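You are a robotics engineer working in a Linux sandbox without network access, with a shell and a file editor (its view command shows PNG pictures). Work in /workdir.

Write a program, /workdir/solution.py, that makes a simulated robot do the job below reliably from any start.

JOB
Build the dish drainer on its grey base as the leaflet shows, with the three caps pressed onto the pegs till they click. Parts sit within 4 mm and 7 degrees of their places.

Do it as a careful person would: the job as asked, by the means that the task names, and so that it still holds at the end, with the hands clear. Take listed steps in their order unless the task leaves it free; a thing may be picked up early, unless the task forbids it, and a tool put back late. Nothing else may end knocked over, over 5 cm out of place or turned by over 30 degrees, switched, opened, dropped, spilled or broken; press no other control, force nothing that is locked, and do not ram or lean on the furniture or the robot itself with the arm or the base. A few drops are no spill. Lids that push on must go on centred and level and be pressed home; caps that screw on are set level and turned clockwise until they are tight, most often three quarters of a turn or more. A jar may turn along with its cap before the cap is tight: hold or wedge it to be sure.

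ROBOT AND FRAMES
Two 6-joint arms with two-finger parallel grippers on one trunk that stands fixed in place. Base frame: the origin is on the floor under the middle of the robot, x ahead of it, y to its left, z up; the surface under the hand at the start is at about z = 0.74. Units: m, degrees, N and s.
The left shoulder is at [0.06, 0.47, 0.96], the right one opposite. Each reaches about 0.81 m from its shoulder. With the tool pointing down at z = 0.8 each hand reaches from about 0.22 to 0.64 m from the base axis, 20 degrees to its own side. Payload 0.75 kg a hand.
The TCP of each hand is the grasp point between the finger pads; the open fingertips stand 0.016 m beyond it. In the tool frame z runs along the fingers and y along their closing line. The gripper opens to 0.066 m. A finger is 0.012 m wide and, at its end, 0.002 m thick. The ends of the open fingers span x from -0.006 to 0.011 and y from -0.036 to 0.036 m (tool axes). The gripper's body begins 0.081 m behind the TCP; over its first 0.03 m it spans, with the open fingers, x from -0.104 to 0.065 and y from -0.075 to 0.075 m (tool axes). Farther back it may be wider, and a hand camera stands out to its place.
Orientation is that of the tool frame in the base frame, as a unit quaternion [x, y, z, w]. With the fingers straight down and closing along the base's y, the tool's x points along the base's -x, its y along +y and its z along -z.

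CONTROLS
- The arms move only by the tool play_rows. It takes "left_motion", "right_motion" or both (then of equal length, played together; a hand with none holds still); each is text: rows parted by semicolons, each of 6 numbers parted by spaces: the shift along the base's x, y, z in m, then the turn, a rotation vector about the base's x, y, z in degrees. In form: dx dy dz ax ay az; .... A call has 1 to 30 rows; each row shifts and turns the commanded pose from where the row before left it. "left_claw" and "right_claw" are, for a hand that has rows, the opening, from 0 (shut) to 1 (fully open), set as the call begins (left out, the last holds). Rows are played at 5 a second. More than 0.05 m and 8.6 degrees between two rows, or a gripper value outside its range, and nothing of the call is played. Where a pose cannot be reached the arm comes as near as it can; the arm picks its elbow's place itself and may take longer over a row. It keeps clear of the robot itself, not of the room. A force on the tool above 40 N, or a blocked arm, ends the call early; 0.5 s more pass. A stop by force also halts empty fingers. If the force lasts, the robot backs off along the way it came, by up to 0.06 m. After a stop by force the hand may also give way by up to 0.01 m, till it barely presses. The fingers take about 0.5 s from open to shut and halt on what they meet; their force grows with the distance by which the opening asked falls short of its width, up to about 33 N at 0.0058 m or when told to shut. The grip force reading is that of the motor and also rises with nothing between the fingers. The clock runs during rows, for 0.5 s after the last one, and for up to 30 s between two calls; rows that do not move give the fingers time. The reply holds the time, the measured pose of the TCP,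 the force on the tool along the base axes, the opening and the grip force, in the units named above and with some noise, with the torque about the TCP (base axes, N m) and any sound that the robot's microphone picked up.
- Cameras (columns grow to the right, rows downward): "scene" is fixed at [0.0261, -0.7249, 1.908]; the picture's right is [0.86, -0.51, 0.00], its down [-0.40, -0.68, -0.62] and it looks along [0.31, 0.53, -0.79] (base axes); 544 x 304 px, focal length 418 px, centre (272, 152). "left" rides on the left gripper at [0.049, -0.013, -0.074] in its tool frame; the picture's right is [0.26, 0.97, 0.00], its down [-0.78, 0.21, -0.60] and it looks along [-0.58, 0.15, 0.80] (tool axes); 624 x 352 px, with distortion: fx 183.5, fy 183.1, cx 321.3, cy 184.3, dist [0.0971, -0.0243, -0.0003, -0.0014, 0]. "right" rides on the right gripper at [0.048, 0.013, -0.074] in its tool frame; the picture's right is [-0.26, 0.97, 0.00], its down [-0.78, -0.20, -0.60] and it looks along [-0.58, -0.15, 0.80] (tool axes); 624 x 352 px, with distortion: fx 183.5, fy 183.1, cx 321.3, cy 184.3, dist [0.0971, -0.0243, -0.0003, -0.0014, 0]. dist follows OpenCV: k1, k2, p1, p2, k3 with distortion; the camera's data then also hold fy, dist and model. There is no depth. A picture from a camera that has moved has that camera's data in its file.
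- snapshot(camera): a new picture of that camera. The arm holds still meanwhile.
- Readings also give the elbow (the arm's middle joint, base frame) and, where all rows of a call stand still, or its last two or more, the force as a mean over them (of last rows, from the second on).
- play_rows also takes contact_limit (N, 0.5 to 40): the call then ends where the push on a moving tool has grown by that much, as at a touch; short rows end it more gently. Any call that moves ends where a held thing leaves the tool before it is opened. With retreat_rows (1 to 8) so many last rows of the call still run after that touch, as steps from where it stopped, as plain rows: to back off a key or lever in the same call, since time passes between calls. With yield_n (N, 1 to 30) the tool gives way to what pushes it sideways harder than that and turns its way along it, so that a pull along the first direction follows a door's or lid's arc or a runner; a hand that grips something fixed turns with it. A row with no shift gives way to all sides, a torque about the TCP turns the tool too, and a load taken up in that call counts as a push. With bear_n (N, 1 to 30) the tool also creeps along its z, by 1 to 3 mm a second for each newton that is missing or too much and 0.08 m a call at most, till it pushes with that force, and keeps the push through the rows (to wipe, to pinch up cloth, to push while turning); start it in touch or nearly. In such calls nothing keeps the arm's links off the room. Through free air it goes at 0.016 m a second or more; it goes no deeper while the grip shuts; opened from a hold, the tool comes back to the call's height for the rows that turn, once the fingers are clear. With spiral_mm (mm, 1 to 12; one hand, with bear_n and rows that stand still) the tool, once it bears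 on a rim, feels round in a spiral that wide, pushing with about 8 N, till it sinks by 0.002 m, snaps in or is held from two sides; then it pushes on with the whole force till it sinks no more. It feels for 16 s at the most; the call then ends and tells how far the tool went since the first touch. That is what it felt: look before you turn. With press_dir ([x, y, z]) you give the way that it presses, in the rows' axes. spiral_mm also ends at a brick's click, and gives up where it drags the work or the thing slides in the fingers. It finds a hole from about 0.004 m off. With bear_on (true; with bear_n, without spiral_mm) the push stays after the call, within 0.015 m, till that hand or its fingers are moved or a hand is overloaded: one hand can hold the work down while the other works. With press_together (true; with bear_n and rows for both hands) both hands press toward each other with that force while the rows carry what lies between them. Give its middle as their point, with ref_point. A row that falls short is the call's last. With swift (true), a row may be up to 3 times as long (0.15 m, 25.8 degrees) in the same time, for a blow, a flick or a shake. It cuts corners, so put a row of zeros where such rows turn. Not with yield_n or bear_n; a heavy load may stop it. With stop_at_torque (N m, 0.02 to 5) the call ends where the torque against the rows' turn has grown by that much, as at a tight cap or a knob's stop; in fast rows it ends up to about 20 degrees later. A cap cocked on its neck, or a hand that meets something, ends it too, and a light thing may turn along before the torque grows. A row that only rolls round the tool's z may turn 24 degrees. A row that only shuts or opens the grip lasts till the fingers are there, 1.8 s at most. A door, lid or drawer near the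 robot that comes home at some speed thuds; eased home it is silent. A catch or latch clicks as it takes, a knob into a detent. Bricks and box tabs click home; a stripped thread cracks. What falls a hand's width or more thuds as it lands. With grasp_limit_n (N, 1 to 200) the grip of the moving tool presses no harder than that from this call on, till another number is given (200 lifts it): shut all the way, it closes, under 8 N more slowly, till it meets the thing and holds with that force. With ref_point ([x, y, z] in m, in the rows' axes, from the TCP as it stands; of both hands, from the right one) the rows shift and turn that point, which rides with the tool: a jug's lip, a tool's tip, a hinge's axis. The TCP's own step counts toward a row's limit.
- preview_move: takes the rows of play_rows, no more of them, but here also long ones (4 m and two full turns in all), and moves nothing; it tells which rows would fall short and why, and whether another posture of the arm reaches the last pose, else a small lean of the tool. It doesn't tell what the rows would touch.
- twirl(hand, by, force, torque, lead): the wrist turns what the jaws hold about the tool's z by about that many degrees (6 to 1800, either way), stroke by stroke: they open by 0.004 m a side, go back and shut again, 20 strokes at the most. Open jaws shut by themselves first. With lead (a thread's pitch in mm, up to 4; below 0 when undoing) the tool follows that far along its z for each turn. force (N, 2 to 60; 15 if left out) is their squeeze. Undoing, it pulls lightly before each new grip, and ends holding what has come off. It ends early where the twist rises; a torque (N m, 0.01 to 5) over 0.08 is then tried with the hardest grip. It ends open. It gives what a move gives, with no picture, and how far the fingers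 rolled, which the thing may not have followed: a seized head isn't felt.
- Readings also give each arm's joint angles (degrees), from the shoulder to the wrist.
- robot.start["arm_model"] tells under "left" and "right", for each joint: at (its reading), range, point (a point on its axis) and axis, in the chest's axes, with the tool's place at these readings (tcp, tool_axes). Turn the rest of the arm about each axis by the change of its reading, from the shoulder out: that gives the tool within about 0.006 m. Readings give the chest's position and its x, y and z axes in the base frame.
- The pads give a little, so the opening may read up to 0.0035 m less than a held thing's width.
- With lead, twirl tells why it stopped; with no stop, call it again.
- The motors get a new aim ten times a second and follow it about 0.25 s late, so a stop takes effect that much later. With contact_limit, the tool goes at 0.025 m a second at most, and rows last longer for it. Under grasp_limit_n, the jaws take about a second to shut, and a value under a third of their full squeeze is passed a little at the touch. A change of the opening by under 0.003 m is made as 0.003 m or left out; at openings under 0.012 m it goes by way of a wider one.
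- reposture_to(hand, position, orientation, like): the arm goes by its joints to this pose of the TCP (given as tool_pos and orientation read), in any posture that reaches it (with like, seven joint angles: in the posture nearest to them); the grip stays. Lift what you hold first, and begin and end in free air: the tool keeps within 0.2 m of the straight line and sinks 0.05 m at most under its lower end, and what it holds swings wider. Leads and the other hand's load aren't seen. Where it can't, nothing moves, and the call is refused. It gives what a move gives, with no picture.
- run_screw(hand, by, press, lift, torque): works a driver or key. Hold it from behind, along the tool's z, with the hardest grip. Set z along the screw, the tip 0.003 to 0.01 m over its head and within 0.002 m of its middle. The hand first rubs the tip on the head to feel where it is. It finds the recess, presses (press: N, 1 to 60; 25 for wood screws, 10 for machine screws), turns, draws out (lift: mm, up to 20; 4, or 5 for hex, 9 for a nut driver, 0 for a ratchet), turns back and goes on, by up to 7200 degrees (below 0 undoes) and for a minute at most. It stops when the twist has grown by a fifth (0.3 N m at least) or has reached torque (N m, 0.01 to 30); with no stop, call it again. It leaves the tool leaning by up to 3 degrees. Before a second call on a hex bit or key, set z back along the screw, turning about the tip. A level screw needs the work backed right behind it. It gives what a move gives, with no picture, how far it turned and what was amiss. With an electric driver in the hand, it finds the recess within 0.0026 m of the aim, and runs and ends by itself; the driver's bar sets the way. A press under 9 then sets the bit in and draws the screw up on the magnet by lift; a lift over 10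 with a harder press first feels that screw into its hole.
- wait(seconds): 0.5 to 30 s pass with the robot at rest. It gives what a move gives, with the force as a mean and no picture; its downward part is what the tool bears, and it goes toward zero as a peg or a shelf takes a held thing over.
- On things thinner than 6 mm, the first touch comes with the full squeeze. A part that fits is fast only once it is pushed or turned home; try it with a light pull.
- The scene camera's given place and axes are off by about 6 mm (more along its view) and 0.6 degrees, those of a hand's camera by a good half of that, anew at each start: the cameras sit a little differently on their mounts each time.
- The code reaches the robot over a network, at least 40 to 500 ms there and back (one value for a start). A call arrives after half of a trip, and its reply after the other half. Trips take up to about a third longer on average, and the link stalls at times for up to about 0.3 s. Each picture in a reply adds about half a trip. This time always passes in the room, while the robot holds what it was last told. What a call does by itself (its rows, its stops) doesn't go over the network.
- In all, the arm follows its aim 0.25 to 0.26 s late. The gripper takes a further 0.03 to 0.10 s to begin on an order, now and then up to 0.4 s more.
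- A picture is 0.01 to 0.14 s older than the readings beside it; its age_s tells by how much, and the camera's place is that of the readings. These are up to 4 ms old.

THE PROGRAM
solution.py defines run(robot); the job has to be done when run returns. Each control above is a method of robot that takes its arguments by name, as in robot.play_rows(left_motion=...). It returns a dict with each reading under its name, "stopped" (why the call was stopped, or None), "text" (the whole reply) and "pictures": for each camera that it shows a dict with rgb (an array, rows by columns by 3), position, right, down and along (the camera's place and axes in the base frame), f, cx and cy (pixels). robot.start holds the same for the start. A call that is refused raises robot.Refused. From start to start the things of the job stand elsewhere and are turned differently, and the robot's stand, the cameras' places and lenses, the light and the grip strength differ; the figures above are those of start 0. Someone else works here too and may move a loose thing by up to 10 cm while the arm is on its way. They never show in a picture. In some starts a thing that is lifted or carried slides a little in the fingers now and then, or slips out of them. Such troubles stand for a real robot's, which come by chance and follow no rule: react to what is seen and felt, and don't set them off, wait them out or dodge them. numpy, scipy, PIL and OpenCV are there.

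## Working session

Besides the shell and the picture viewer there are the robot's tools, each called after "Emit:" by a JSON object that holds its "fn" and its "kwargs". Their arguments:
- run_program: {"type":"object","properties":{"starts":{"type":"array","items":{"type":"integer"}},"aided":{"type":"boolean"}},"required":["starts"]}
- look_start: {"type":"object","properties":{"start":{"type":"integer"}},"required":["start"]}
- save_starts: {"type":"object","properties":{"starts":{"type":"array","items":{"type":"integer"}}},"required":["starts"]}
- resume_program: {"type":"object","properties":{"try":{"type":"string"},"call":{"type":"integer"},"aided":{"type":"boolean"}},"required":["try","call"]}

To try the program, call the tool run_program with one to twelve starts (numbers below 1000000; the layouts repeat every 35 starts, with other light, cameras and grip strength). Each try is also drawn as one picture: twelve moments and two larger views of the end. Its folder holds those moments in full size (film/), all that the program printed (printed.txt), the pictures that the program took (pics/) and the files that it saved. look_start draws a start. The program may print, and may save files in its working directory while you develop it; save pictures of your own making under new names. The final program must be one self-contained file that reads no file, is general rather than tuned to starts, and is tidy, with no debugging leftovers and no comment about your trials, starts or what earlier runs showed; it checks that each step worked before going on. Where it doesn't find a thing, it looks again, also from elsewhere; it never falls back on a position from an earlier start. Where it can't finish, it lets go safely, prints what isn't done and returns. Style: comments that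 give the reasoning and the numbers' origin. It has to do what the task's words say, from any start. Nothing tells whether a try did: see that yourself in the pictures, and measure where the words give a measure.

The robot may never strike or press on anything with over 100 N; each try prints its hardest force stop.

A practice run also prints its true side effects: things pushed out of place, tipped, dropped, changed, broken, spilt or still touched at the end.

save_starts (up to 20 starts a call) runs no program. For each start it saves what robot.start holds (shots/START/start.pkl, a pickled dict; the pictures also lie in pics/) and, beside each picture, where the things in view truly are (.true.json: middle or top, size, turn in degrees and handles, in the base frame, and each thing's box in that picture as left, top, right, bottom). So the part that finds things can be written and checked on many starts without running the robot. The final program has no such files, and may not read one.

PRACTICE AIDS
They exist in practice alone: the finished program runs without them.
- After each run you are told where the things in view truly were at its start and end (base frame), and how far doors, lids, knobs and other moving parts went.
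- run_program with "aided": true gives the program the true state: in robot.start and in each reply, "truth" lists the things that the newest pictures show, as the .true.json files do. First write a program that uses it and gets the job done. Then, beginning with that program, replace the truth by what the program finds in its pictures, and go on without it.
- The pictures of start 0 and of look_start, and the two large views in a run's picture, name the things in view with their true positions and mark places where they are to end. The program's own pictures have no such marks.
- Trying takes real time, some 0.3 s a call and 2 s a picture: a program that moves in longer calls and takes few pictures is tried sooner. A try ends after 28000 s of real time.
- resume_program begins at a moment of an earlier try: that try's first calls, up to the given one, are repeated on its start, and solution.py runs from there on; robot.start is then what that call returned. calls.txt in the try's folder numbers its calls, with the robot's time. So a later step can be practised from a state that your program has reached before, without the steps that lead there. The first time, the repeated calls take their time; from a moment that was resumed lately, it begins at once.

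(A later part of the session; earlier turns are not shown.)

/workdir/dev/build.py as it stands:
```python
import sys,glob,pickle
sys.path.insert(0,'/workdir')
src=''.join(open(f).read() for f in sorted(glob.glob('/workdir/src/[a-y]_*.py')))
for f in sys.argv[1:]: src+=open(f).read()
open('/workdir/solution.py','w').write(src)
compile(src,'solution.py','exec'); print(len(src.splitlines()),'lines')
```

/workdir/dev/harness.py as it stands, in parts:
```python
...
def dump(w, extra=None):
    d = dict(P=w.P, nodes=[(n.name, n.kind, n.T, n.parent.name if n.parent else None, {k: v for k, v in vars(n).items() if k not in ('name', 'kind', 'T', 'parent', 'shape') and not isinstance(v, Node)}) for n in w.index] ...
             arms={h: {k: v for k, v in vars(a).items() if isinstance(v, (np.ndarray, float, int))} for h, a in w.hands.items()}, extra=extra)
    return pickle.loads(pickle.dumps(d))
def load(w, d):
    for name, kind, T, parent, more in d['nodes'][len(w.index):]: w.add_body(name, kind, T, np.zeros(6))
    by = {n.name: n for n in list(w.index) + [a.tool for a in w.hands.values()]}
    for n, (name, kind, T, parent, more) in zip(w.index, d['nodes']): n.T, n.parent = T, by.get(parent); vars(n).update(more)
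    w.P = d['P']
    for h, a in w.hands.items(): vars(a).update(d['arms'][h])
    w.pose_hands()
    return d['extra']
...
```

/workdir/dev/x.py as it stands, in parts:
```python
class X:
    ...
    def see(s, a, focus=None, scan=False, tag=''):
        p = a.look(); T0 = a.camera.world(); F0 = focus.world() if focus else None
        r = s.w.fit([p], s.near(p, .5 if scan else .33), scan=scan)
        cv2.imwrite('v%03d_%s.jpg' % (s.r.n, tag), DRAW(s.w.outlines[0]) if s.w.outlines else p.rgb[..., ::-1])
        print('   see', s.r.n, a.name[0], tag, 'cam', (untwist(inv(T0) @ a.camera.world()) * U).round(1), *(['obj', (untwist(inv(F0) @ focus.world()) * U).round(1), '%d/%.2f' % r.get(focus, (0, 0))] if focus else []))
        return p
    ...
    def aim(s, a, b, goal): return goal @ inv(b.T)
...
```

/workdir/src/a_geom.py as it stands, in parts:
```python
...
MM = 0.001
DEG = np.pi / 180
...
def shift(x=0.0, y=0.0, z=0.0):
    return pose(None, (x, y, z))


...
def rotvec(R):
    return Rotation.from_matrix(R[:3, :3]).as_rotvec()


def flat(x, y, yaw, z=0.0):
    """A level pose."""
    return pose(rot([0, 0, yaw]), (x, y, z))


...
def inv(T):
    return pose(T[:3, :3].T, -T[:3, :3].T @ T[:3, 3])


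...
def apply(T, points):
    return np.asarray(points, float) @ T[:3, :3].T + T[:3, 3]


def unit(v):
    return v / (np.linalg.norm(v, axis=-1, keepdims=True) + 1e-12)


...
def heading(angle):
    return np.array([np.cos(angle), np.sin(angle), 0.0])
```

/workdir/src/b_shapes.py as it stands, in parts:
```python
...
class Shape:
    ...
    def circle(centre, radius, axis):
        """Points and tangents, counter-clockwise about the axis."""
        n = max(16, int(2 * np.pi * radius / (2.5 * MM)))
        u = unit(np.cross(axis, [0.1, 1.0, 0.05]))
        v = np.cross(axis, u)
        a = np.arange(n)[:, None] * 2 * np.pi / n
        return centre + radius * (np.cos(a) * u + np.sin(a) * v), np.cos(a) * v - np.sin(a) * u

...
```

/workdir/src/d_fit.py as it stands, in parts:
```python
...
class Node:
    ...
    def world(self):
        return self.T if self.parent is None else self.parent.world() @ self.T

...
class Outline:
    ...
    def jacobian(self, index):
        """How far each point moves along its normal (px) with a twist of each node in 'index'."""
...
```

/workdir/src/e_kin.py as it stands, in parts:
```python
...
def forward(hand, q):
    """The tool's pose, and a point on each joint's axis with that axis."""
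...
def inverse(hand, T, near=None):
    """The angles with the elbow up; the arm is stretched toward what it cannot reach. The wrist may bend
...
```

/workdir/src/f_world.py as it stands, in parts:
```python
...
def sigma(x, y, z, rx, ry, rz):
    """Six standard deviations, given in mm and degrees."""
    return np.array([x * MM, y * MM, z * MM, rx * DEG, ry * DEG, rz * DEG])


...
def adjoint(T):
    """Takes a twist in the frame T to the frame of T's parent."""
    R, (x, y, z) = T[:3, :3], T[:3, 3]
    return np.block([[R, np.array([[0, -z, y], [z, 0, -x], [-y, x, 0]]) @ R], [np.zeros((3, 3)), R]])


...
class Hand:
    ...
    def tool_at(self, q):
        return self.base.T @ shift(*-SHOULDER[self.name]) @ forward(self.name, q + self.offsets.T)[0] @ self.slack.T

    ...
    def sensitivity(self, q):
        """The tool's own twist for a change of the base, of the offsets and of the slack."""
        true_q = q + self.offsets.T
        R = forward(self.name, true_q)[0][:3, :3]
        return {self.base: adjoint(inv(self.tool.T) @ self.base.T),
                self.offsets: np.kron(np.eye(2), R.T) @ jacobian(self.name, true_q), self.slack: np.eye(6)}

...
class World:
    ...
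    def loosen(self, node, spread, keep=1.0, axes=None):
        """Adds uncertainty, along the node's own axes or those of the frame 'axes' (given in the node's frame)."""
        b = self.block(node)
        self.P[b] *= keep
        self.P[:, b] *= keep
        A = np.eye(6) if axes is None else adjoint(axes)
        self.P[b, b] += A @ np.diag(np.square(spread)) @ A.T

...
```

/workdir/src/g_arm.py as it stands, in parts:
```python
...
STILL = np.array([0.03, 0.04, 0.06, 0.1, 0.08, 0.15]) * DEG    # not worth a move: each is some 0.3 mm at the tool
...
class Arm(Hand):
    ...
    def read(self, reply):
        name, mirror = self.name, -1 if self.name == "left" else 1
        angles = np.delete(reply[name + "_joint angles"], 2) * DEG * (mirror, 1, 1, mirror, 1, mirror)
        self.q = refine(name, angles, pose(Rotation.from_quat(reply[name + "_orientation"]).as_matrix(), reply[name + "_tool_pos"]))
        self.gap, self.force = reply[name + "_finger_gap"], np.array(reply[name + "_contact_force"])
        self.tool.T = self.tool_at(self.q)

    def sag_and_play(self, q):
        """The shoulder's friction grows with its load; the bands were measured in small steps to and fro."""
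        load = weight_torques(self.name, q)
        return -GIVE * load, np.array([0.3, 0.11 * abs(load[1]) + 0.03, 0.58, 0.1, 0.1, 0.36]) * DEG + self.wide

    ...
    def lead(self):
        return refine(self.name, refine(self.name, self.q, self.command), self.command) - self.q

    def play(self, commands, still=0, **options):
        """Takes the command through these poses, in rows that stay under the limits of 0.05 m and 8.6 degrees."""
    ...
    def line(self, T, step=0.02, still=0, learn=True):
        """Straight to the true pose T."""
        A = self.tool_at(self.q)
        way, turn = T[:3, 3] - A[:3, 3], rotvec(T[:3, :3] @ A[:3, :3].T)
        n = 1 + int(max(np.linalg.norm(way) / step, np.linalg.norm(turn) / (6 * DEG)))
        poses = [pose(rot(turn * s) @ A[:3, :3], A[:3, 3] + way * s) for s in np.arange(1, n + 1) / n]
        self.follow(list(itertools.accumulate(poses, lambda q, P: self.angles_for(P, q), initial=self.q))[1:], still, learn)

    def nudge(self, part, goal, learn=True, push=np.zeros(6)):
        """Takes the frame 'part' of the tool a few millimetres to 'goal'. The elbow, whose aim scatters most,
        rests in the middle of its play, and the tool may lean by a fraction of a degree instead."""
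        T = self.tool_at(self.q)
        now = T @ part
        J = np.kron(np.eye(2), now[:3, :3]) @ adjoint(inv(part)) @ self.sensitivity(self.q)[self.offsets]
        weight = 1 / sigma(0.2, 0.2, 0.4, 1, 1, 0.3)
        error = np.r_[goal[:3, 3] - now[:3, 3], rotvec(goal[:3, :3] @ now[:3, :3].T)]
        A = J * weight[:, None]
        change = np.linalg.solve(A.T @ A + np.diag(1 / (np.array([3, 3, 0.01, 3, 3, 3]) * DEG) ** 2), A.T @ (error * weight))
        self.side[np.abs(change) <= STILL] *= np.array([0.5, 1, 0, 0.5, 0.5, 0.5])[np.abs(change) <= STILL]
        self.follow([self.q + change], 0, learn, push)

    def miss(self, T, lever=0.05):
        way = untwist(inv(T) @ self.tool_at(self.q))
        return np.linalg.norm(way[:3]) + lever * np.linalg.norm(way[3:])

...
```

```bash
cd /workdir; cat > tmp/f4.py <<'EOF'
exec(open('/workdir/tmp/base.py').read())
o=pickle.load(open('runs/020_start4/id.pkl','rb')); L=pickle.load(open('runs/020_start4/log.pkl','rb'))
L=L[1:85]+L[86:]
for i,((t,c,q),l) in enumerate(zip(o,L)):
    if i<84: continue
    r=l[3]; tau=jacobian('right',q).T@np.r_[r['right_contact_force'],r['right_torque']]
    if t in('zero','tiny') and i%3: continue
    print('%4s'%t,' '.join('%5.2f'%v for v in np.degrees(c-o[84][1])[[1,2,4]]),' | ',' '.join('%5.2f'%v for v in np.degrees(q-o[84][2])),' | lead',' '.join('%5.2f'%v for v in np.degrees(c-q)[[0,1,2,4]]),'| tau',' '.join('%5.2f'%v for v in tau[[0,1,2,4]]))
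EOF
python3 tmp/f4.py
```

```text
zero  0.00  0.00  0.00  |   0.00  0.00  0.00  0.00  0.00  0.00  | lead -0.38 -2.29  0.27  0.04 | tau  0.42 -0.26 -2.88 -1.63
zero  0.00  0.00  0.00  |  -0.03 -0.06  0.09  0.00 -0.04 -0.03  | lead -0.35 -2.24  0.19  0.08 | tau  0.14  0.45 -1.88 -1.25
tiny  0.00 -0.00  0.00  |  -0.07 -0.09  0.08  0.01 -0.01 -0.06  | lead -0.32 -2.20  0.20  0.05 | tau  0.31  0.48 -1.93 -1.30
tiny  0.00  0.00  0.00  |  -0.08 -0.12  0.11  0.02 -0.02 -0.07  | lead -0.30 -2.17  0.16  0.06 | tau  0.27  0.59 -1.52 -1.08
tiny  0.00 -0.00  0.00  |  -0.13 -0.27  0.29  0.12 -0.04 -0.03  | lead -0.25 -2.02 -0.02  0.08 | tau  0.38  1.00 -1.02 -0.88
tiny  0.00  0.00  0.00  |  -0.16 -0.30  0.29  0.12 -0.02 -0.05  | lead -0.23 -1.99 -0.02  0.06 | tau  0.35  0.33 -1.17 -0.78
  x+  0.04 -0.05  0.02  |  -0.16 -0.31  0.30  0.12 -0.03 -0.05  | lead -0.23 -1.95 -0.08  0.09 | tau  0.75  0.27 -1.39 -0.90
  x+  0.07 -0.10  0.03  |  -0.16 -0.33  0.32  0.12 -0.03 -0.06  | lead -0.22 -1.89 -0.14  0.10 | tau  0.33  0.43 -1.87 -1.29
  x+  0.11 -0.15  0.05  |  -0.16 -0.33  0.32  0.12 -0.03 -0.06  | lead -0.22 -1.86 -0.20  0.12 | tau -0.31  0.69 -1.29 -1.01
  x+  0.14 -0.20  0.06  |  -0.16 -0.36  0.34  0.13 -0.02 -0.06  | lead -0.21 -1.79 -0.27  0.12 | tau -0.64  0.52 -1.28 -1.01
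  x+  0.18 -0.26  0.08  |  -0.19 -0.31  0.29  0.13 -0.00 -0.09  | lead -0.19 -1.80 -0.27  0.12 | tau -0.54  1.41 -0.56 -0.86
  x+  0.21 -0.31  0.09  |  -0.17 -0.31  0.26 -0.02  0.04  0.11  | lead -0.21 -1.77 -0.29  0.10 | tau -0.31  0.60 -1.18 -0.88
  x+  0.25 -0.36  0.11  |  -0.16 -0.33  0.27 -0.02  0.05  0.12  | lead -0.22 -1.71 -0.35  0.10 | tau -0.39  0.80 -0.88 -0.76
  x+  0.28 -0.41  0.13  |  -0.16 -0.34  0.26 -0.02  0.06  0.12  | lead -0.22 -1.67 -0.40  0.10 | tau -0.01  1.22  0.48 -0.09
  x+  0.32 -0.46  0.14  |  -0.16 -0.35  0.26 -0.02  0.07  0.12  | lead -0.22 -1.63 -0.44  0.11 | tau -0.36  0.48 -0.74 -0.58
  x+  0.35 -0.51  0.16  |  -0.16 -0.36  0.25 -0.02  0.08  0.12  | lead -0.22 -1.58 -0.49  0.12 | tau -0.65  0.97 -0.30 -0.49
  x+  0.39 -0.56  0.17  |  -0.14 -0.37  0.29 -0.02  0.07  0.13  | lead -0.23 -1.53 -0.58  0.15 | tau -0.24  1.04  0.46 -0.03
  x+  0.42 -0.61  0.19  |  -0.15 -0.41  0.34  0.01 -0.05  0.13  | lead -0.22 -1.46 -0.68  0.28 | tau -0.39  0.79  0.48  0.10
  x+  0.46 -0.67  0.21  |  -0.15 -0.42  0.33  0.01 -0.04  0.13  | lead -0.22 -1.42 -0.72  0.29 | tau -0.14  1.21  0.56 -0.01
  x+  0.49 -0.72  0.22  |  -0.15 -0.40  0.29  0.01 -0.03  0.13  | lead -0.22 -1.39 -0.74  0.29 | tau  0.28  1.31  2.03  0.84
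  x+  0.53 -0.77  0.24  |  -0.14 -0.36  0.21  0.01  0.00  0.14  | lead -0.24 -1.40 -0.71  0.27 | tau  0.16  0.69  1.52  0.72
  x+  0.56 -0.82  0.25  |  -0.13 -0.37  0.19  0.01  0.03  0.15  | lead -0.24 -1.36 -0.73  0.27 | tau  0.19  0.80  1.68  0.75
  x+  0.60 -0.87  0.27  |  -0.12 -0.39  0.21 -0.03 -0.06  0.18  | lead -0.25 -1.31 -0.81  0.37 | tau  0.22  1.18  2.27  1.03
  x+  0.64 -0.92  0.29  |  -0.11 -0.40 -0.03 -0.04  0.18  0.19  | lead -0.26 -1.26 -0.61  0.14 | tau -0.13  1.34  2.81  1.31
  x+  0.67 -0.97  0.30  |  -0.11 -0.39 -0.09 -0.04  0.22  0.19  | lead -0.26 -1.23 -0.61  0.12 | tau -0.09  1.09  2.39  1.14
  x+  0.71 -1.03  0.32  |  -0.11 -0.39 -0.14 -0.08  0.29  0.32  | lead -0.26 -1.19 -0.61  0.07 | tau -0.01  1.04  2.61  1.28
  x+  0.74 -1.08  0.33  |  -0.12 -0.41 -0.13 -0.08  0.30  0.32  | lead -0.25 -1.14 -0.67  0.08 | tau -0.32  1.19  2.73  1.31
  x+  0.78 -1.13  0.35  |  -0.12 -0.40 -0.17 -0.08  0.31  0.32  | lead -0.25 -1.11 -0.68  0.08 | tau -0.24  0.54  2.34  1.25
  x+  0.81 -1.18  0.37  |  -0.10 -0.39 -0.23 -0.09  0.35  0.33  | lead -0.26 -1.09 -0.68  0.05 | tau -0.18  0.74  1.88  0.92
  x+  0.85 -1.23  0.38  |  -0.09 -0.41 -0.19 -0.13  0.26  0.23  | lead -0.27 -1.03 -0.77  0.17 | tau -0.60  0.91  2.30  1.24
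  x3  0.32 -0.46  0.14  |  -0.09 -0.40 -0.23 -0.13  0.27  0.23  | lead -0.28 -1.58  0.04 -0.09 | tau  0.16 -0.46 -2.06 -1.09
  x3  0.85 -1.23  0.38  |  -0.08 -0.43 -0.24 -0.15  0.32  0.40  | lead -0.29 -1.01 -0.71  0.11 | tau -0.24  1.18  2.63  1.25
  x3  0.32 -0.46  0.14  |  -0.08 -0.41 -0.29 -0.15  0.35  0.40  | lead -0.30 -1.57  0.11 -0.17 | tau -0.29 -0.00 -1.13 -0.65
  x3  0.85 -1.23  0.38  |  -0.08 -0.41 -0.29 -0.15  0.35  0.40  | lead -0.29 -1.03 -0.66  0.07 | tau  0.07  0.67  1.51  0.71
  x3  0.32 -0.46  0.14  |  -0.08 -0.42 -0.30 -0.15  0.37  0.40  | lead -0.30 -1.56  0.12 -0.18 | tau -0.02 -0.07 -1.44 -0.83
  x3  0.85 -1.23  0.38  |  -0.07 -0.43 -0.29 -0.15  0.36  0.41  | lead -0.29 -1.02 -0.67  0.06 | tau -0.19  0.34  0.94  0.57
  x3  0.32 -0.46  0.14  |  -0.08 -0.43 -0.27 -0.10  0.18  0.33  | lead -0.30 -1.54  0.09  0.00 | tau  0.04 -0.53 -2.18 -1.15
  x3  0.85 -1.23  0.38  |  -0.08 -0.43 -0.27 -0.10  0.18  0.33  | lead -0.29 -1.01 -0.69  0.24 | tau -0.29  0.31  1.04  0.51
  x3  0.32 -0.46  0.14  |  -0.08 -0.43 -0.27 -0.10  0.18  0.33  | lead -0.30 -1.54  0.09  0.00 | tau  0.01 -0.38 -1.34 -0.69
   w  0.32 -0.46  0.14  |  -0.05 -0.43 -0.28 -0.20  0.24  0.44  | lead -0.32 -1.54  0.10 -0.06 | tau -0.20 -0.41 -1.46 -0.78
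  x3  0.85 -1.23  0.38  |  -0.04 -0.45 -0.25 -0.20  0.25  0.44  | lead -0.32 -0.99 -0.71  0.17 | tau  0.62  0.90  2.70  1.39
   w  0.85 -1.23  0.38  |  -0.04 -0.42 -0.33 -0.20  0.30  0.44  | lead -0.32 -1.02 -0.63  0.13 | tau -0.06  1.05  2.91  1.47
  x3  0.32 -0.46  0.14  |  -0.07 -0.37 -0.40 -0.10  0.23  0.34  | lead -0.30 -1.61  0.22 -0.04 | tau -0.35 -0.49 -1.03 -0.45
   w  0.32 -0.46  0.14  |  -0.06 -0.35 -0.41 -0.10  0.22  0.35  | lead -0.31 -1.63  0.22 -0.03 | tau -0.33 -0.21 -1.19 -0.60
  x3  0.85 -1.23  0.38  |  -0.03 -0.39 -0.36 -0.21  0.29  0.46  | lead -0.34 -1.06 -0.60  0.14 | tau  0.05  1.05  3.11  1.62
   w  0.85 -1.23  0.38  |  -0.03 -0.37 -0.47 -0.21  0.38  0.47  | lead -0.34 -1.08 -0.49  0.05 | tau  0.06  0.73  2.80  1.51
  j5  0.85 -1.23  0.48  |  -0.03 -0.35 -0.51 -0.21  0.39  0.46  | lead -0.34 -1.09 -0.45  0.13 | tau  0.10 -0.05  0.70  0.54
  j5  0.85 -1.23  0.58  |  -0.04 -0.40 -0.59 -0.14  0.98  0.35  | lead -0.32 -1.04 -0.37 -0.35 | tau  0.06  0.76  3.23  1.79
  j5  0.85 -1.23  0.68  |  -0.01 -0.40 -0.61 -0.33  0.96  0.56  | lead -0.35 -1.04 -0.35 -0.24 | tau -0.60 -0.48  1.21  0.97
  j5  0.85 -1.23  0.78  |  -0.00 -0.40 -0.63 -0.33  0.97  0.57  | lead -0.36 -1.05 -0.33 -0.15 | tau -0.13  0.10  1.18  0.82
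  j5  0.85 -1.23  0.88  |  -0.01 -0.39 -0.64 -0.35  0.96  0.59  | lead -0.36 -1.05 -0.32 -0.03 | tau -0.01 -0.40  0.08  0.26
  j5  0.85 -1.23  0.98  |   0.00 -0.38 -0.65 -0.35  0.96  0.60  | lead -0.37 -1.06 -0.31  0.07 | tau -0.67  0.15  0.54  0.38
  j5  0.85 -1.23  1.08  |  -0.01 -0.39 -0.64 -0.33  1.10  0.63  | lead -0.36 -1.06 -0.32  0.03 | tau -0.19 -0.02  1.78  1.07
  j5  0.85 -1.23  1.18  |  -0.00 -0.38 -0.66 -0.33  1.10  0.63  | lead -0.36 -1.07 -0.30  0.13 | tau -0.54 -0.12  0.67  0.46
  j5  0.85 -1.23  1.28  |   0.01 -0.37 -0.67 -0.33  1.10  0.64  | lead -0.37 -1.08 -0.29  0.22 | tau -0.14  0.55  1.04  0.51
  j5  0.85 -1.23  1.38  |   0.02 -0.36 -0.68 -0.39  1.25  0.59  | lead -0.39 -1.08 -0.28  0.18 | tau  0.23 -0.12  0.96  0.57
  j5  0.85 -1.23  1.48  |   0.02 -0.36 -0.69 -0.39  1.26  0.59  | lead -0.39 -1.09 -0.27  0.26 | tau -0.16 -0.02  1.00  0.60
  j5  0.85 -1.23  1.58  |   0.02 -0.36 -0.67 -0.39  1.27  0.59  | lead -0.39 -1.08 -0.29  0.35 | tau -0.51 -0.66 -0.27 -0.06
  j5  0.85 -1.23  1.68  |   0.01 -0.36 -0.66 -0.35  1.37  0.56  | lead -0.37 -1.08 -0.30  0.35 | tau -0.24  0.18  0.23  0.01
  j5  0.85 -1.23  1.78  |   0.01 -0.34 -0.71 -0.36  1.63  0.57  | lead -0.38 -1.10 -0.25  0.19 | tau -0.22 -0.88 -1.60 -0.76
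  j5  0.85 -1.23  1.88  |   0.03 -0.32 -0.74 -0.33  2.00  0.53  | lead -0.40 -1.13 -0.22 -0.07 | tau -0.13  0.71  1.31  0.58
  j5  0.85 -1.23  1.98  |   0.03 -0.32 -0.75 -0.33  2.03  0.53  | lead -0.40 -1.12 -0.20 -0.00 | tau -0.11 -0.12  0.61  0.39
  j2  1.05 -1.23  1.98  |   0.01 -0.33 -0.73 -0.34  2.28  0.53  | lead -0.38 -0.91 -0.23 -0.26 | tau  0.20  0.01  1.41  0.83
  j2  1.25 -1.23  1.98  |   0.03 -0.14 -0.83 -0.32  2.52  0.57  | lead -0.39 -0.91 -0.13 -0.50 | tau  0.10  0.31  2.60  1.53
  j2  1.45 -1.23  1.98  |   0.03 -0.09 -0.90 -0.32  2.55  0.57  | lead -0.39 -0.76 -0.05 -0.53 | tau  0.46 -0.09  1.32  0.96
  j2  1.65 -1.23  1.98  |  -0.03  0.15 -0.95 -0.27  2.46  0.50  | lead -0.33 -0.79 -0.01 -0.43 | tau  0.29  0.30  1.51  0.90
  j2  1.85 -1.23  1.98  |   0.04  0.36 -0.81 -0.32  2.29  0.57  | lead -0.40 -0.81 -0.14 -0.27 | tau -0.23  0.22  1.52  0.99
  j2  2.05 -1.23  1.98  |   0.03  0.65 -0.91 -0.33  2.34  0.61  | lead -0.39 -0.90 -0.05 -0.32 | tau -0.63 -0.31  0.58  0.55
  j2  2.25 -1.23  1.98  |   0.03  0.65 -0.91 -0.33  2.34  0.61  | lead -0.39 -0.70 -0.05 -0.32 | tau -0.11 -0.59  0.32  0.45
  j2  2.45 -1.23  1.98  |   0.04  1.12 -0.86 -0.19  2.07  0.66  | lead -0.40 -0.96 -0.09 -0.05 | tau  0.31 -0.58  0.65  0.54
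  j2  2.65 -1.23  1.98  |   0.01  1.29 -0.89 -0.10  2.12  0.60  | lead -0.37 -0.94 -0.06 -0.09 | tau  0.46  0.22  1.54  0.92
  j2  2.85 -1.23  1.98  |   0.04  1.38 -0.87 -0.15  1.91  0.64  | lead -0.41 -0.82 -0.08  0.11 | tau  0.27 -0.44  0.50  0.54
  j2  3.05 -1.23  1.98  |   0.02  1.90 -0.97 -0.42  2.45  0.63  | lead -0.38 -1.14  0.01 -0.43 | tau -0.27  0.54  2.39  1.31
  j2  3.25 -1.23  1.98  |   0.01  1.91 -0.93 -0.41  2.16  0.62  | lead -0.38 -0.95 -0.03 -0.14 | tau -0.62 -0.41  0.62  0.60
```

```bash
cd /workdir; cat > dev/e2.py <<'EOF'
START, CK = 4, ('017_start4', 'shown')
REACH = .596
def main(x, w, L, R, tray):
    out = []
    def go(tag, T, still=0):
        R.play([T] if T is not None else [], still); out.append((tag, inverse('right', R.command, R.q), R.q.copy(), R.command))
    R.line(shift(*-heading(49 * DEG) * .07) @ shift(0, 0, .05) @ R.tool.T)
    go('w', None, 30); go('w', None, 30)
    for sg in (1, -1):
        for i in range(50):
            q = inverse('right', R.command, R.q); q[4] += sg * .06 * DEG; go('j5', forward('right', q)[0])
    for sg in (1, -1):
        for i in range(40): go('z', shift(0, 0, sg * .0005) @ R.command)
    for sg in (1, -1):
        for i in range(30):
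            q = inverse('right', R.command, R.q); q[5] += sg * .1 * DEG; go('j6', forward('right', q)[0])
    for sg in (1, -1):
        for i in range(30):
            q = inverse('right', R.command, R.q); q[3] += sg * .1 * DEG; go('j4', forward('right', q)[0])
    pickle.dump(out, open('id.pkl', 'wb'))
EOF
python3 dev/build.py dev/harness.py dev/x.py dev/e2.py
cat > plot.py <<'EOF'
import cv2,numpy as np
def plot(panels,dst,W=1500,H=220):
    ims=[]
    for title,curves in panels:
        im=np.full((H,W,3),255,np.uint8); lo=min(np.min(c) for c in curves); hi=max(np.max(c) for c in curves)+1e-9
        for v in np.linspace(lo,hi,5):
            y=int(H-10-(v-lo)/(hi-lo)*(H-25)); cv2.line(im,(50,y),(W,y),(220,220,220)); cv2.putText(im,'%.2f'%v,(0,y+4),0,.4,(0,0,0))
        for c,col in zip(curves,[(200,0,0),(0,0,220),(0,150,0),(0,0,0),(200,0,200),(0,160,200)]):
            p=np.c_[50+np.arange(len(c))*(W-60)/max(len(c)-1,1),H-10-(np.array(c)-lo)/(hi-lo)*(H-25)].astype(np.int32)
            cv2.polylines(im,[p],False,col,1,cv2.LINE_AA)
            for x in p: cv2.circle(im,tuple(x),2,col,-1)
        cv2.putText(im,title,(60,12),0,.45,(0,0,0)); ims.append(im)
    cv2.imwrite(dst,np.vstack(ims))
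EOF
```

```text
1171 lines
```

Emit:
{"fn": "resume_program", "kwargs": {"try": "017_start4", "call": 349}}

```text
start 4: the program ran to its end; ended at 699 s after 303 calls; force stops 0; side effects: drainer peg0 is still touched; picture: runs/021_start4/film.png
truly, at the start (base frame, m): drainer base middle [0.459, 0.038, 0.75], turned -92.0 degrees; notched bearer middle [0.37, 0.42, 0.753], turned -103.0 degrees; notched bearer middle [0.41, 0.515, 0.753], turned -87.0 degrees; hoop rail middle [0.407, 0.253, 0.754], turned 0.0 degrees; hoop rail middle [0.433, 0.302, 0.754], turned 2.0 degrees; peg rail middle [0.426, 0.356, 0.761], turned 1.0 degrees; plate hoop middle [0.528, -0.23, 0.794], turned -86.0 degrees; plate hoop middle [0.531, -0.274, 0.794], turned -86.0 degrees; plate hoop middle [0.535, -0.318, 0.794], turned -86.0 degrees; plate hoop middle [0.538, -0.361, 0.794], turned -86.0 degrees; plate hoop middle [0.541, -0.405, 0.794], turned -86.0 degrees; glass peg middle [0.437, -0.259, 0.8], turned -86.0 degrees; glass peg middle [0.442, -0.325, 0.8], turned -86.0 degrees; glass peg middle [0.447, -0.39, 0.8], turned -86.0 degrees; cutlery cup middle [0.325, -0.261, 0.785], turned -74.0 degrees; peg cap middle [0.286, -0.378, 0.749], turned 116.0 degrees
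truly, at the end (base frame, m): drainer base middle [0.409, 0.044, 0.75], turned -91.0 degrees; notched bearer middle [0.411, 0.163, 0.759], turned -91.0 degrees; notched bearer middle [0.406, -0.077, 0.759], turned -91.0 degrees; hoop rail middle [0.333, 0.045, 0.771], turned -91.0 degrees; hoop rail middle [0.408, 0.043, 0.771], turned -91.0 degrees; peg rail middle [0.484, 0.042, 0.778], turned -91.0 degrees; plate hoop middle [0.528, -0.23, 0.794], turned -86.0 degrees; plate hoop middle [0.531, -0.274, 0.794], turned -86.0 degrees; plate hoop middle [0.535, -0.318, 0.794], turned -86.0 degrees; plate hoop middle [0.538, -0.361, 0.794], turned -86.0 degrees; plate hoop middle [0.541, -0.405, 0.794], turned -86.0 degrees; glass peg middle [0.408, -0.077, 0.916], turned -36.0 degrees; glass peg middle [0.442, -0.325, 0.8], turned -86.0 degrees; glass peg middle [0.447, -0.39, 0.8], turned -86.0 degrees; cutlery cup middle [0.325, -0.261, 0.785], turned -74.0 degrees; peg cap middle [0.247, -0.108, 0.749], turned 126.0 degrees
```

```bash
cd /workdir; python3 -c "
import pickle,numpy as np
from plot import plot
o=pickle.load(open('runs/021_start4/id.pkl','rb'))
c=np.degrees([v[1] for v in o]); q=np.degrees([v[2] for v in o])
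plot([('J%d cmd blue, read red'%(j+1),[c[:,j]-c[0,j]+(c[0,j]-q[0,j]),q[:,j]-q[0,j]]) for j in range(6)],'tmp/a.png',1700,200)"
```

```text
(no output)
```

View /workdir/tmp/a.png

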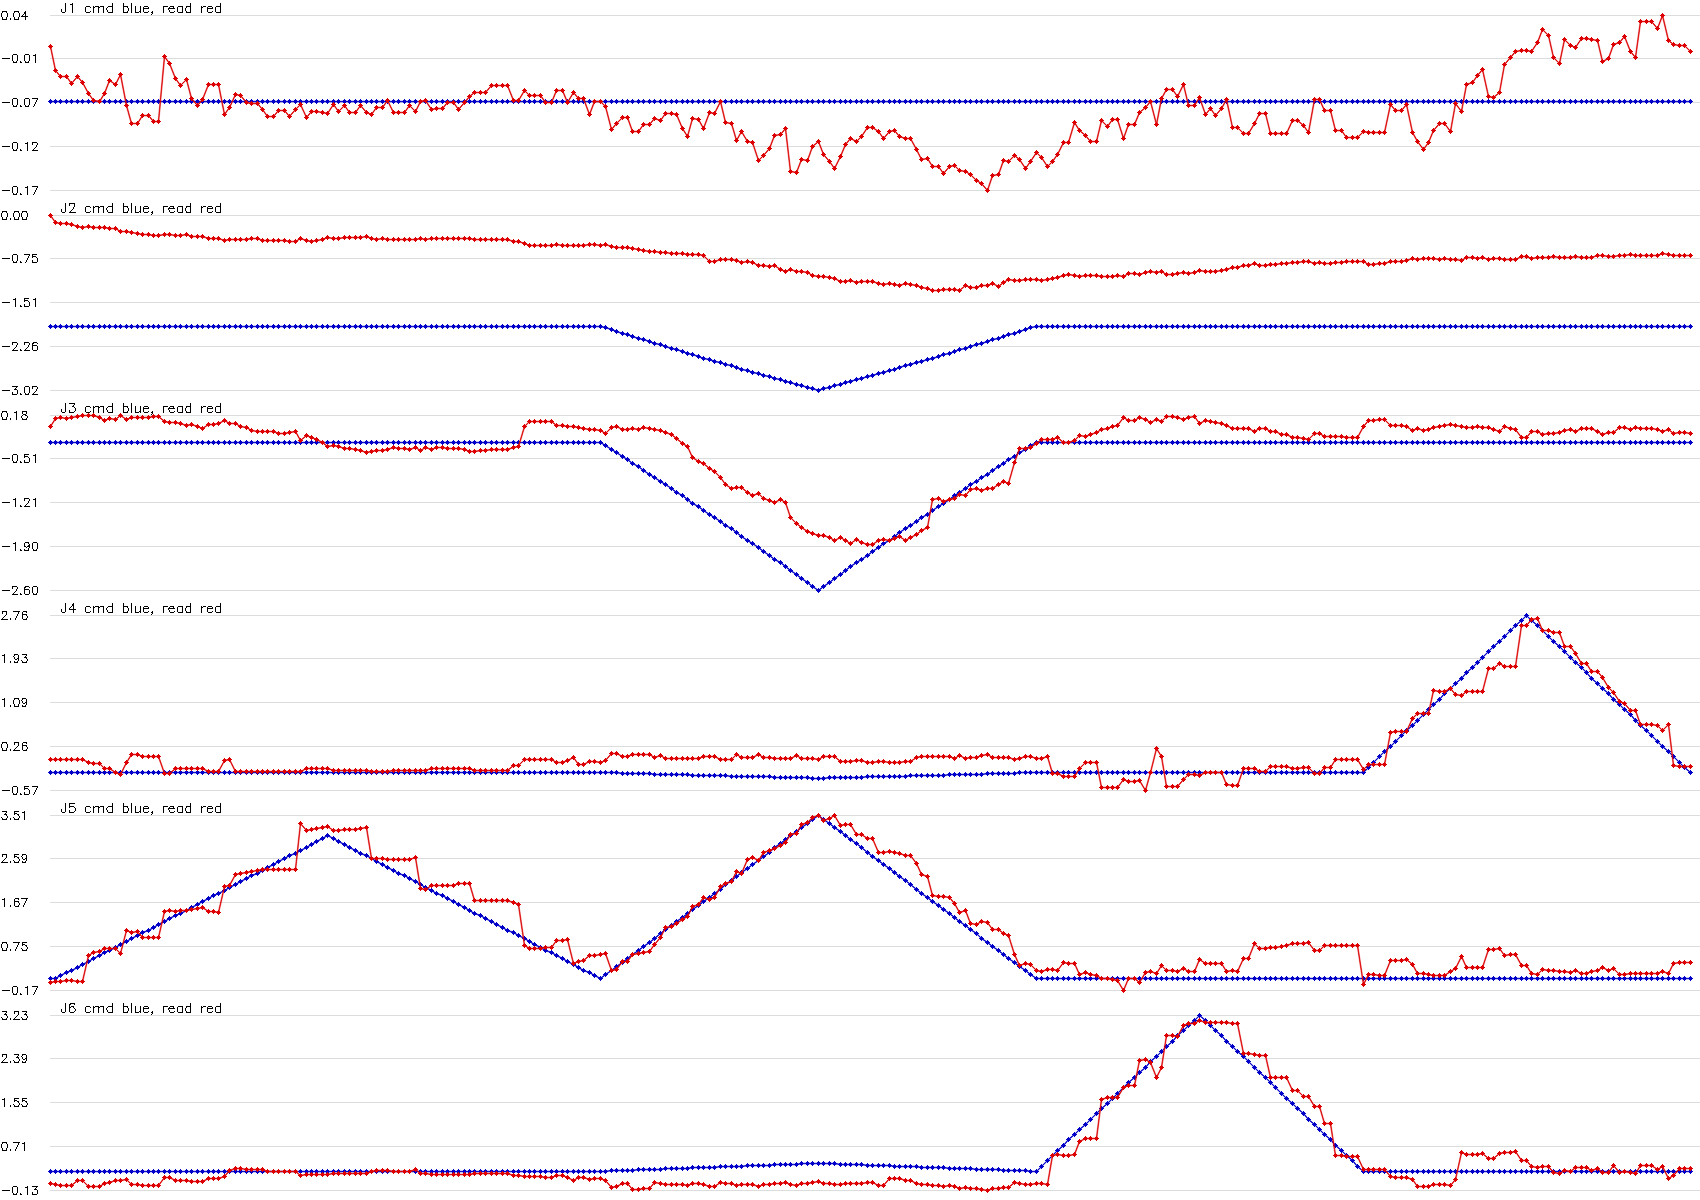

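```bash
cd /workdir; export OMP_NUM_THREADS=1; cat > tmp/f5.py <<'EOF'
exec(open('/workdir/tmp/base.py').read())
o=pickle.load(open('runs/021_start4/id.pkl','rb'))
o=[v for v in o if v[0] in('j5','j6','j4')]
c=np.array([v[1] for v in o]); q=np.array([v[2] for v in o]); C=np.array([v[3] for v in o])
Ji=np.array([np.linalg.inv(jacobian('right',a))[3:,3:] for a in c])
r=(q-c)[:,3:]; r=r-r.mean(0); print('null',np.sqrt((r**2).mean())/DEG)
R=Rotation.from_matrix(C[:,:3,:3]); print(R[0].as_quat())
def rq(p): return lambda R: Rotation.from_quat(np.round(R.as_quat()/p)*p)
def rv(p): return lambda R: Rotation.from_rotvec(np.round(R.as_rotvec()/p)*p)
def re(p,s): return lambda R: Rotation.from_euler(s,np.round(R.as_euler(s)/p)*p)
def rm(p,cols=None):
    def f(R):
        M=np.round(R.as_matrix()/p)*p
        if cols:
            a=unit(M[:,:,cols[0]]); b=M[:,:,cols[1]]; b=unit(b-(a*b).sum(1)[:,None]*a); M[:,:,cols[0]]=a; M[:,:,cols[1]]=b; k=3-sum(cols); M[:,:,k]=np.cross(M[:,:,(k+1)%3],M[:,:,(k+2)%3])
            return Rotation.from_matrix(M)
        u,_,v=np.linalg.svd(M); return Rotation.from_matrix(u@v)
    return f
H={'quat.01':rq(.01),'quat.005':rq(.005),'quat/128':rq(1/128),'rv.01':rv(.01),'xyz.01':re(.01,'xyz'),'xyz1':re(DEG,'xyz'),'xyz.5':re(DEG/2,'xyz'),'mat':rm(.01),'m01':rm(.01,(0,1)),'m21':rm(.01,(2,1)),'m20':rm(.01,(2,0))}
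g=np.array(list(itertools.product(np.arange(-.7,.71,.1),repeat=3)))*DEG
for k,f in H.items():
    best=[]
    for d in g:
        Rd=R*Rotation.from_rotvec(d); e=(f(Rd)*Rd.inv()).as_rotvec(); m=np.einsum('nij,nj->ni',Ji,e); x=r-(m-m.mean(0)); best.append(np.sqrt((x**2).mean())/DEG)
    print(k,min(best),g[np.argmin(best)]/DEG)
EOF
timeout 550 python3 tmp/f5.py
```

```text
null 0.2131249157384065
[-0.39  0.89  0.11  0.22]
quat.01 0.4835617602932713 [-0.7 -0.6  0.1]
quat.005 0.32006837673776045 [0.1 0.6 0.3]
quat/128 0.4123029622680383 [-0.6 -0.2 -0.5]
rv.01 0.2865415218748931 [-0.6 -0.  -0.7]
xyz.01 0.27643204337468313 [ 0.7  0.5 -0.6]
xyz1 0.4194877586720833 [-0.2 -0.6 -0.1]
xyz.5 0.2717001637819842 [-0.3  0.6 -0.1]
mat 0.24167730373083024 [-0.7  0.4  0.2]
m01 0.2837598570221937 [0.7 0.4 0.4]
m21 0.28050958950135946 [ 0.5 -0.   0.5]
m20 0.2850030629213856 [ 0.1 -0.5  0.2]
```

```bash
cd /workdir; python3 - <<'EOF'
s=open('src/g_arm.py').read()
a=s.index('    def nudge('); b=s.index('    def miss(')
s=s[:a]+'''    def glide(self, point, goal, rows=1, learn=True):
        """Takes a point of the tool (tool frame) a few millimetres to 'goal'. Each turn of the command makes the
        wrist jump by some tenths of a degree, so the command is only shifted: by what the joints' play calls for."""
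        T = self.tool_at(self.q)
        J = np.kron(np.eye(2), T[:3, :3]) @ adjoint(shift(*-np.asarray(point))) @ self.sensitivity(self.q)[self.offsets]
        lead, (sag, play) = self.lead(), self.sag_and_play(self.q)
        aims = np.linalg.inv(jacobian(self.name, self.q + lead))[:, :3]
        if learn:
            self.bias += lead - np.clip(lead, sag + self.bias - play, sag + self.bias + play)
        slack = np.clip(lead - sag - self.bias, -play, play)
        way = goal - apply(T, point)

        def turns(shifts):
            ahead = slack + shifts @ aims.T
            return ahead - np.clip(ahead, -play, play)

        best, grid = way, np.array(list(itertools.product(np.linspace(-1, 1, 17), repeat=3)))
        for span in (12 * MM, 2 * MM, 0.3 * MM):
            shifts = best + span * grid
            moves = turns(shifts) @ J.T
            cost = (((moves - np.r_[way, 0, 0, 0]) / sigma(0.2, 0.2, 0.7, 1, 1, 1)) ** 2).sum(1)
            best = shifts[np.argmin(cost + (((shifts - way) / (6 * MM)) ** 2).sum(1))]
        before, expected = self.q, turns(best)
        self.play([shift(*best * (i + 1) / rows) @ self.command for i in range(rows)])
        moved = self.q - before
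        self.side = np.where(np.abs(moved) > STILL, np.sign(moved), self.side)
        if learn:
            self.bias += 0.7 * (expected - moved) * (expected != 0)

'''+s[b:]
open('src/g_arm.py','w').write(s)
EOF
cat > dev/e1.py <<'EOF'
START, CK = 4, ('017_start4', 'shown')
REACH = .596
def foot(b, goal): return (inv(goal) @ b.world())[:3, 3].round(4) * 1000
def main(x, w, L, R, tray):
    b = x.B['peg'][0]; rail = x.B['peg rail'][0]
    def goal(depth=.0, dx=0, dy=0):
        return flat(*apply(rail.world(), (.024, 0, .028))[:2], 49 * DEG, .785 - depth) @ shift(dx * MM, dy * MM)
    for n in range(16):
        if n:
            R.line(x.aim(R, b, goal(depth=-.03, dx=-35)), .02); x.w.loosen(b, sigma(.5, .2, .5, .3, 2, .2), axes=inv(b.T)); x.see(R, b, True, 'show')
        R.line(x.aim(R, b, goal(depth=-.026)), .02)
        R.line(x.aim(R, b, goal(depth=-.015)), .02); out = [foot(b, goal())]
        for h in (10, 6, 2.5):
            R.glide(b.T[:3, 3], goal(-h * MM)[:3, 3]); out.append(foot(b, goal()))
        R.glide(b.T[:3, 3], goal(.004)[:3, 3], 2, learn=False); f1 = foot(b, goal())
        if f1[2] < -1.5: R.glide(b.T[:3, 3], goal(.010)[:3, 3], 2, learn=False)
        print('TAP', n, *out, '->', f1, foot(b, goal()), (rotvec(inv(goal()) @ b.world()) / DEG).round(1))
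        R.line(shift(0, 0, .008 - foot(b, goal())[2] * MM) @ R.tool.T, .004, learn=False)
EOF
python3 dev/build.py dev/harness.py dev/x.py dev/e1.py
```

```text
1185 lines
```

Emit:
{"fn": "resume_program", "kwargs": {"try": "017_start4", "call": 349}}

```text
start 4: the program ran to its end; ended at 577 s after 152 calls; force stops 0; side effects: drainer peg0 is still touched; picture: runs/022_start4/film.png
truly, at the start (base frame, m): drainer base middle [0.459, 0.038, 0.75], turned -92.0 degrees; notched bearer middle [0.37, 0.42, 0.753], turned -103.0 degrees; notched bearer middle [0.41, 0.515, 0.753], turned -87.0 degrees; hoop rail middle [0.407, 0.253, 0.754], turned 0.0 degrees; hoop rail middle [0.433, 0.302, 0.754], turned 2.0 degrees; peg rail middle [0.426, 0.356, 0.761], turned 1.0 degrees; plate hoop middle [0.528, -0.23, 0.794], turned -86.0 degrees; plate hoop middle [0.531, -0.274, 0.794], turned -86.0 degrees; plate hoop middle [0.535, -0.318, 0.794], turned -86.0 degrees; plate hoop middle [0.538, -0.361, 0.794], turned -86.0 degrees; plate hoop middle [0.541, -0.405, 0.794], turned -86.0 degrees; glass peg middle [0.437, -0.259, 0.8], turned -86.0 degrees; glass peg middle [0.442, -0.325, 0.8], turned -86.0 degrees; glass peg middle [0.447, -0.39, 0.8], turned -86.0 degrees; cutlery cup middle [0.325, -0.261, 0.785], turned -74.0 degrees; peg cap middle [0.286, -0.378, 0.749], turned 116.0 degrees
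truly, at the end (base frame, m): drainer base middle [0.409, 0.044, 0.75], turned -91.0 degrees; notched bearer middle [0.411, 0.163, 0.759], turned -91.0 degrees; notched bearer middle [0.406, -0.077, 0.759], turned -91.0 degrees; hoop rail middle [0.333, 0.045, 0.771], turned -91.0 degrees; hoop rail middle [0.409, 0.043, 0.771], turned -91.0 degrees; peg rail middle [0.485, 0.041, 0.778], turned -91.0 degrees; plate hoop middle [0.538, -0.361, 0.794], turned -86.0 degrees; plate hoop middle [0.541, -0.405, 0.794], turned -86.0 degrees; glass peg middle [0.484, 0.016, 0.847], turned -33.0 degrees; glass peg middle [0.442, -0.325, 0.8], turned -86.0 degrees; glass peg middle [0.447, -0.39, 0.8], turned -86.0 degrees; cutlery cup middle [0.325, -0.261, 0.785], turned -74.0 degrees; peg cap middle [0.247, -0.108, 0.749], turned 126.0 degrees; leaflet middle [0.764, 0.06, 0.873], turned -97.0 degrees; hoop holder middle [0.507, -0.32, 0.752], turned -86.0 degrees
.9] [ 2.5  0.2 -0.9] [ 0.4  0.  -0.5]
   see 396 r show cam [ 0.  -0.1 -0.1  0.  -0.   0. ] obj [ 0.3 -0.1  0.  -0.1 -0.2 -0. ] 16/0.89
TAP 5 [-0.  -0.6 16.1] [ 1.8 -1.9 10.2] [0.5 0.8 5.1] [0.6 1.6 3.7] -> [ 0.8  0.4 -3.2] [ 1.3  0.2 -7.4] [-0.2 -0.5  0.1]
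   see 406 r show cam [ 0. -0. -0.  0. -0.  0.] obj [-0.1 -0.   0.  -0.   0.1 -0. ] 15/0.84
TAP 6 [ 3.1 -0.4 18.3] [ 1.9  0.7 12.3] [-0.1  1.7  5.7] [-0.7 -0.8  1.3] -> [ 0.9  0.2 -2. ] [  0.7   0.5 -10. ] [ 0.  -0.9  0.4]
   see 416 r show cam [-0.   0.1  0.  -0.  -0.   0. ] obj [ 0.2 -0.1  0.1  0.  -0.  -0. ] 15/0.88
TAP 7 [ 0.1  1.2 14.8] [ 0.9 -1.   9.7] [ 0.5 -1.1  6.6] [-0.7  0.4  1. ] -> [ 0.1  0.8 -4.7] [ 2.   0.9 -7.1] [0.1 0.1 0.2]
   see 426 r show cam [ 0.   0.1  0.  -0.  -0.   0. ] obj [ 0.  -0.   0.1  0.   0.1 -0. ] 15/0.90
TAP 8 [ 1.4  0.8 16.9] [ 3.4 -0.  15. ] [1.9 0.  8.7] [-0.5  0.   1.2] -> [ 0.3  0.6 -6.2] [ 1.5  0.1 -8.1] [-0.  -0.7  0.3]
   see 436 r show cam [-0.1 -0.1 -0.1  0.  -0.  -0. ] obj [ 0.2 -0.1 -0.1 -0.  -0.3 -0. ] 15/0.85
TAP 9 [ 0.4  0.7 15.4] [-0.1 -0.7 10.1] [-0.8 -1.2  3.7] [0.7 0.2 2.6] -> [ 0.9  0.2 -2.8] [  0.1   0.8 -10. ] [ 0.2  0.5 -0.7]
   see 446 r show cam [ 0.1  0.1 -0.  -0.   0.   0. ] obj [ 0.3  0.2 -0.   0.  -0.1  0. ] 15/0.88
TAP 10 [ 4.1  0.8 20.7] [-0.6  1.3  9.1] [2.4 0.5 9.7] [-1.9 -0.5  1.2] -> [ 1.  -0.2 -0.7] [ 1.  -0.2 -0.7] [ 0.5 -1.2  0. ]
   see 455 r show cam [-0.1 -0.1  0.   0.  -0.  -0. ] obj [ 0.  -0.1 -0.2 -0.  -0.  -0. ] 15/0.90
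TAP 11 [-0.3 -0.7 13. ] [-2.5 -1.8  3.8] [2.7 0.9 9.8] [-0.7  1.   1.3] -> [3.4 1.  0.1] [3.4 1.  0.1] [-0.3  1.   0.1]
   see 464 r show cam [ 0.  -0.1  0.   0.  -0.  -0. ] obj [ 0.1 -0.  -0.1 -0.  -0.  -0. ] 15/0.80
TAP 12 [ 1.8 -0.5 14.8] [-0.6  0.4  7.9] [-0.5  0.4  6.8] [-0.3 -0.   0.7] -> [ 0.7  0.9 -1.6] [  0.5   0.9 -10.5] [-0.1  0.7  0.8]
   see 474 r show cam [-0.   0.1  0.2 -0.  -0.  -0. ] obj [ 0.3 -0.1 -0.  -0.  -0.1 -0. ] 15/0.85
TAP 13 [ 0.3  0.1 15.7] [-0.   0.3  7.7] [-1.4  0.4  1.8] [ 2.4 -0.1  6.8] -> [ 1.5  0.3 -1.5] [ 1.5  0.3 -1.5] [ 0.   0.5 -0.1]
   see 483 r show cam [ 0.1  0.1 -0.  -0.   0.   0. ] obj [ 0.   0.2  0.1  0.  -0.   0. ] 15/0.88
TAP 14 [-0.   1.2 14.8] [ 1.9  1.1 11.3] [-3.2  0.5  0.1] [0.8 0.  6.3] -> [ 0.8  0.1 -3.1] [ -0.3   0.8 -11. ] [0.2 0.4 0.1]
   see 493 r show cam [ 0. -0. -0. -0.  0.  0.] obj [ 0.7  0.2  0.   0.1 -0.5  0. ] 15/0.88
TAP 15 [-0.4 -1.4 14.2] [ 0.2 -1.2  7.8] [-0.6  0.1  3.8] [-2.6 -0.4  0.2] -> [-0.2 -0.1 -4.6] [  0.   -0.2 -10.7] [-0.1  1.   0.6]
```

```bash
cd /workdir; cat runs/022_start4/printed.txt | sed 's/  */ /g; s/cam \[[^]]*\]//' | head -12 | cut -c1-300
```

```text
TAP 0 [ 0.3 2.1 15.6] [-0.2 0.5 9.9] [ 0.7 -0.9 8.6] [ 0.4 -0.1 3.3] -> [ 1.5 0.3 -1.2] [ 1.5 0.3 -1.2] [ 0.9 -0.6 0.1]
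 see 358 r show  obj [0.1 0.2 0.2 0.1 0.1 0. ] 15/0.87
TAP 1 [ 2.6 0.6 18.6] [ 0.6 -0. 12.3] [0.8 0. 7.1] [ 1.1 -0.3 1.1] -> [-0.3 0.8 -5.4] [ -1.5 1.2 -11.9] [ 0.3 -0.4 -0.6]
 see 368 r show  obj [ 1.2 0.1 -0.1 0.1 -0.6 0. ] 15/0.74
TAP 2 [-0.7 0.7 13.7] [-3. 0. 5.7] [ 0.8 -0.7 7.4] [ 2.4 -1. 7. ] -> [ 2.1 -0.9 0.2] [ 2.1 -0.9 0.2] [-0.2 0.1 0. ]
 see 377 r show  obj [-0.2 -0.1 -0.1 -0.1 0.1 -0. ] 15/0.87
TAP 3 [-0.1 -0.1 15.4] [ 0.1 0.9 10.6] [-0.4 0.1 2.9] [ 0. -1. 3.] -> [-0. 0.5 -3.2] [ -0.9 0.5 -11. ] [-0.1 0.9 1. ]
 see 387 r show  obj [-0.1 -0.1 -0.1 -0.1 0.3 -0. ] 15/0.88
TAP 4 [-0.4 -1. 12.9] [-0.8 -1.7 8. ] [-1.1 1.2 6.8] [-0.5 1.5 1.5] -> [ 2.5 0.2 -0.9] [ 2.5 0.2 -0.9] [ 0.4 0. -0.5]
 see 396 r show  obj [ 0.3 -0.1 0. -0.1 -0.2 -0. ] 16/0.89
TAP 5 [-0. -0.6 16.1] [ 1.8 -1.9 10.2] [0.5 0.8 5.1] [0.6 1.6 3.7] -> [ 0.8 0.4 -3.2] [ 1.3 0.2 -7.4] [-0.2 -0.5 0.1]
 see 406 r show  obj [-0.1 -0. 0. -0. 0.1 -0. ] 15/0.84
```

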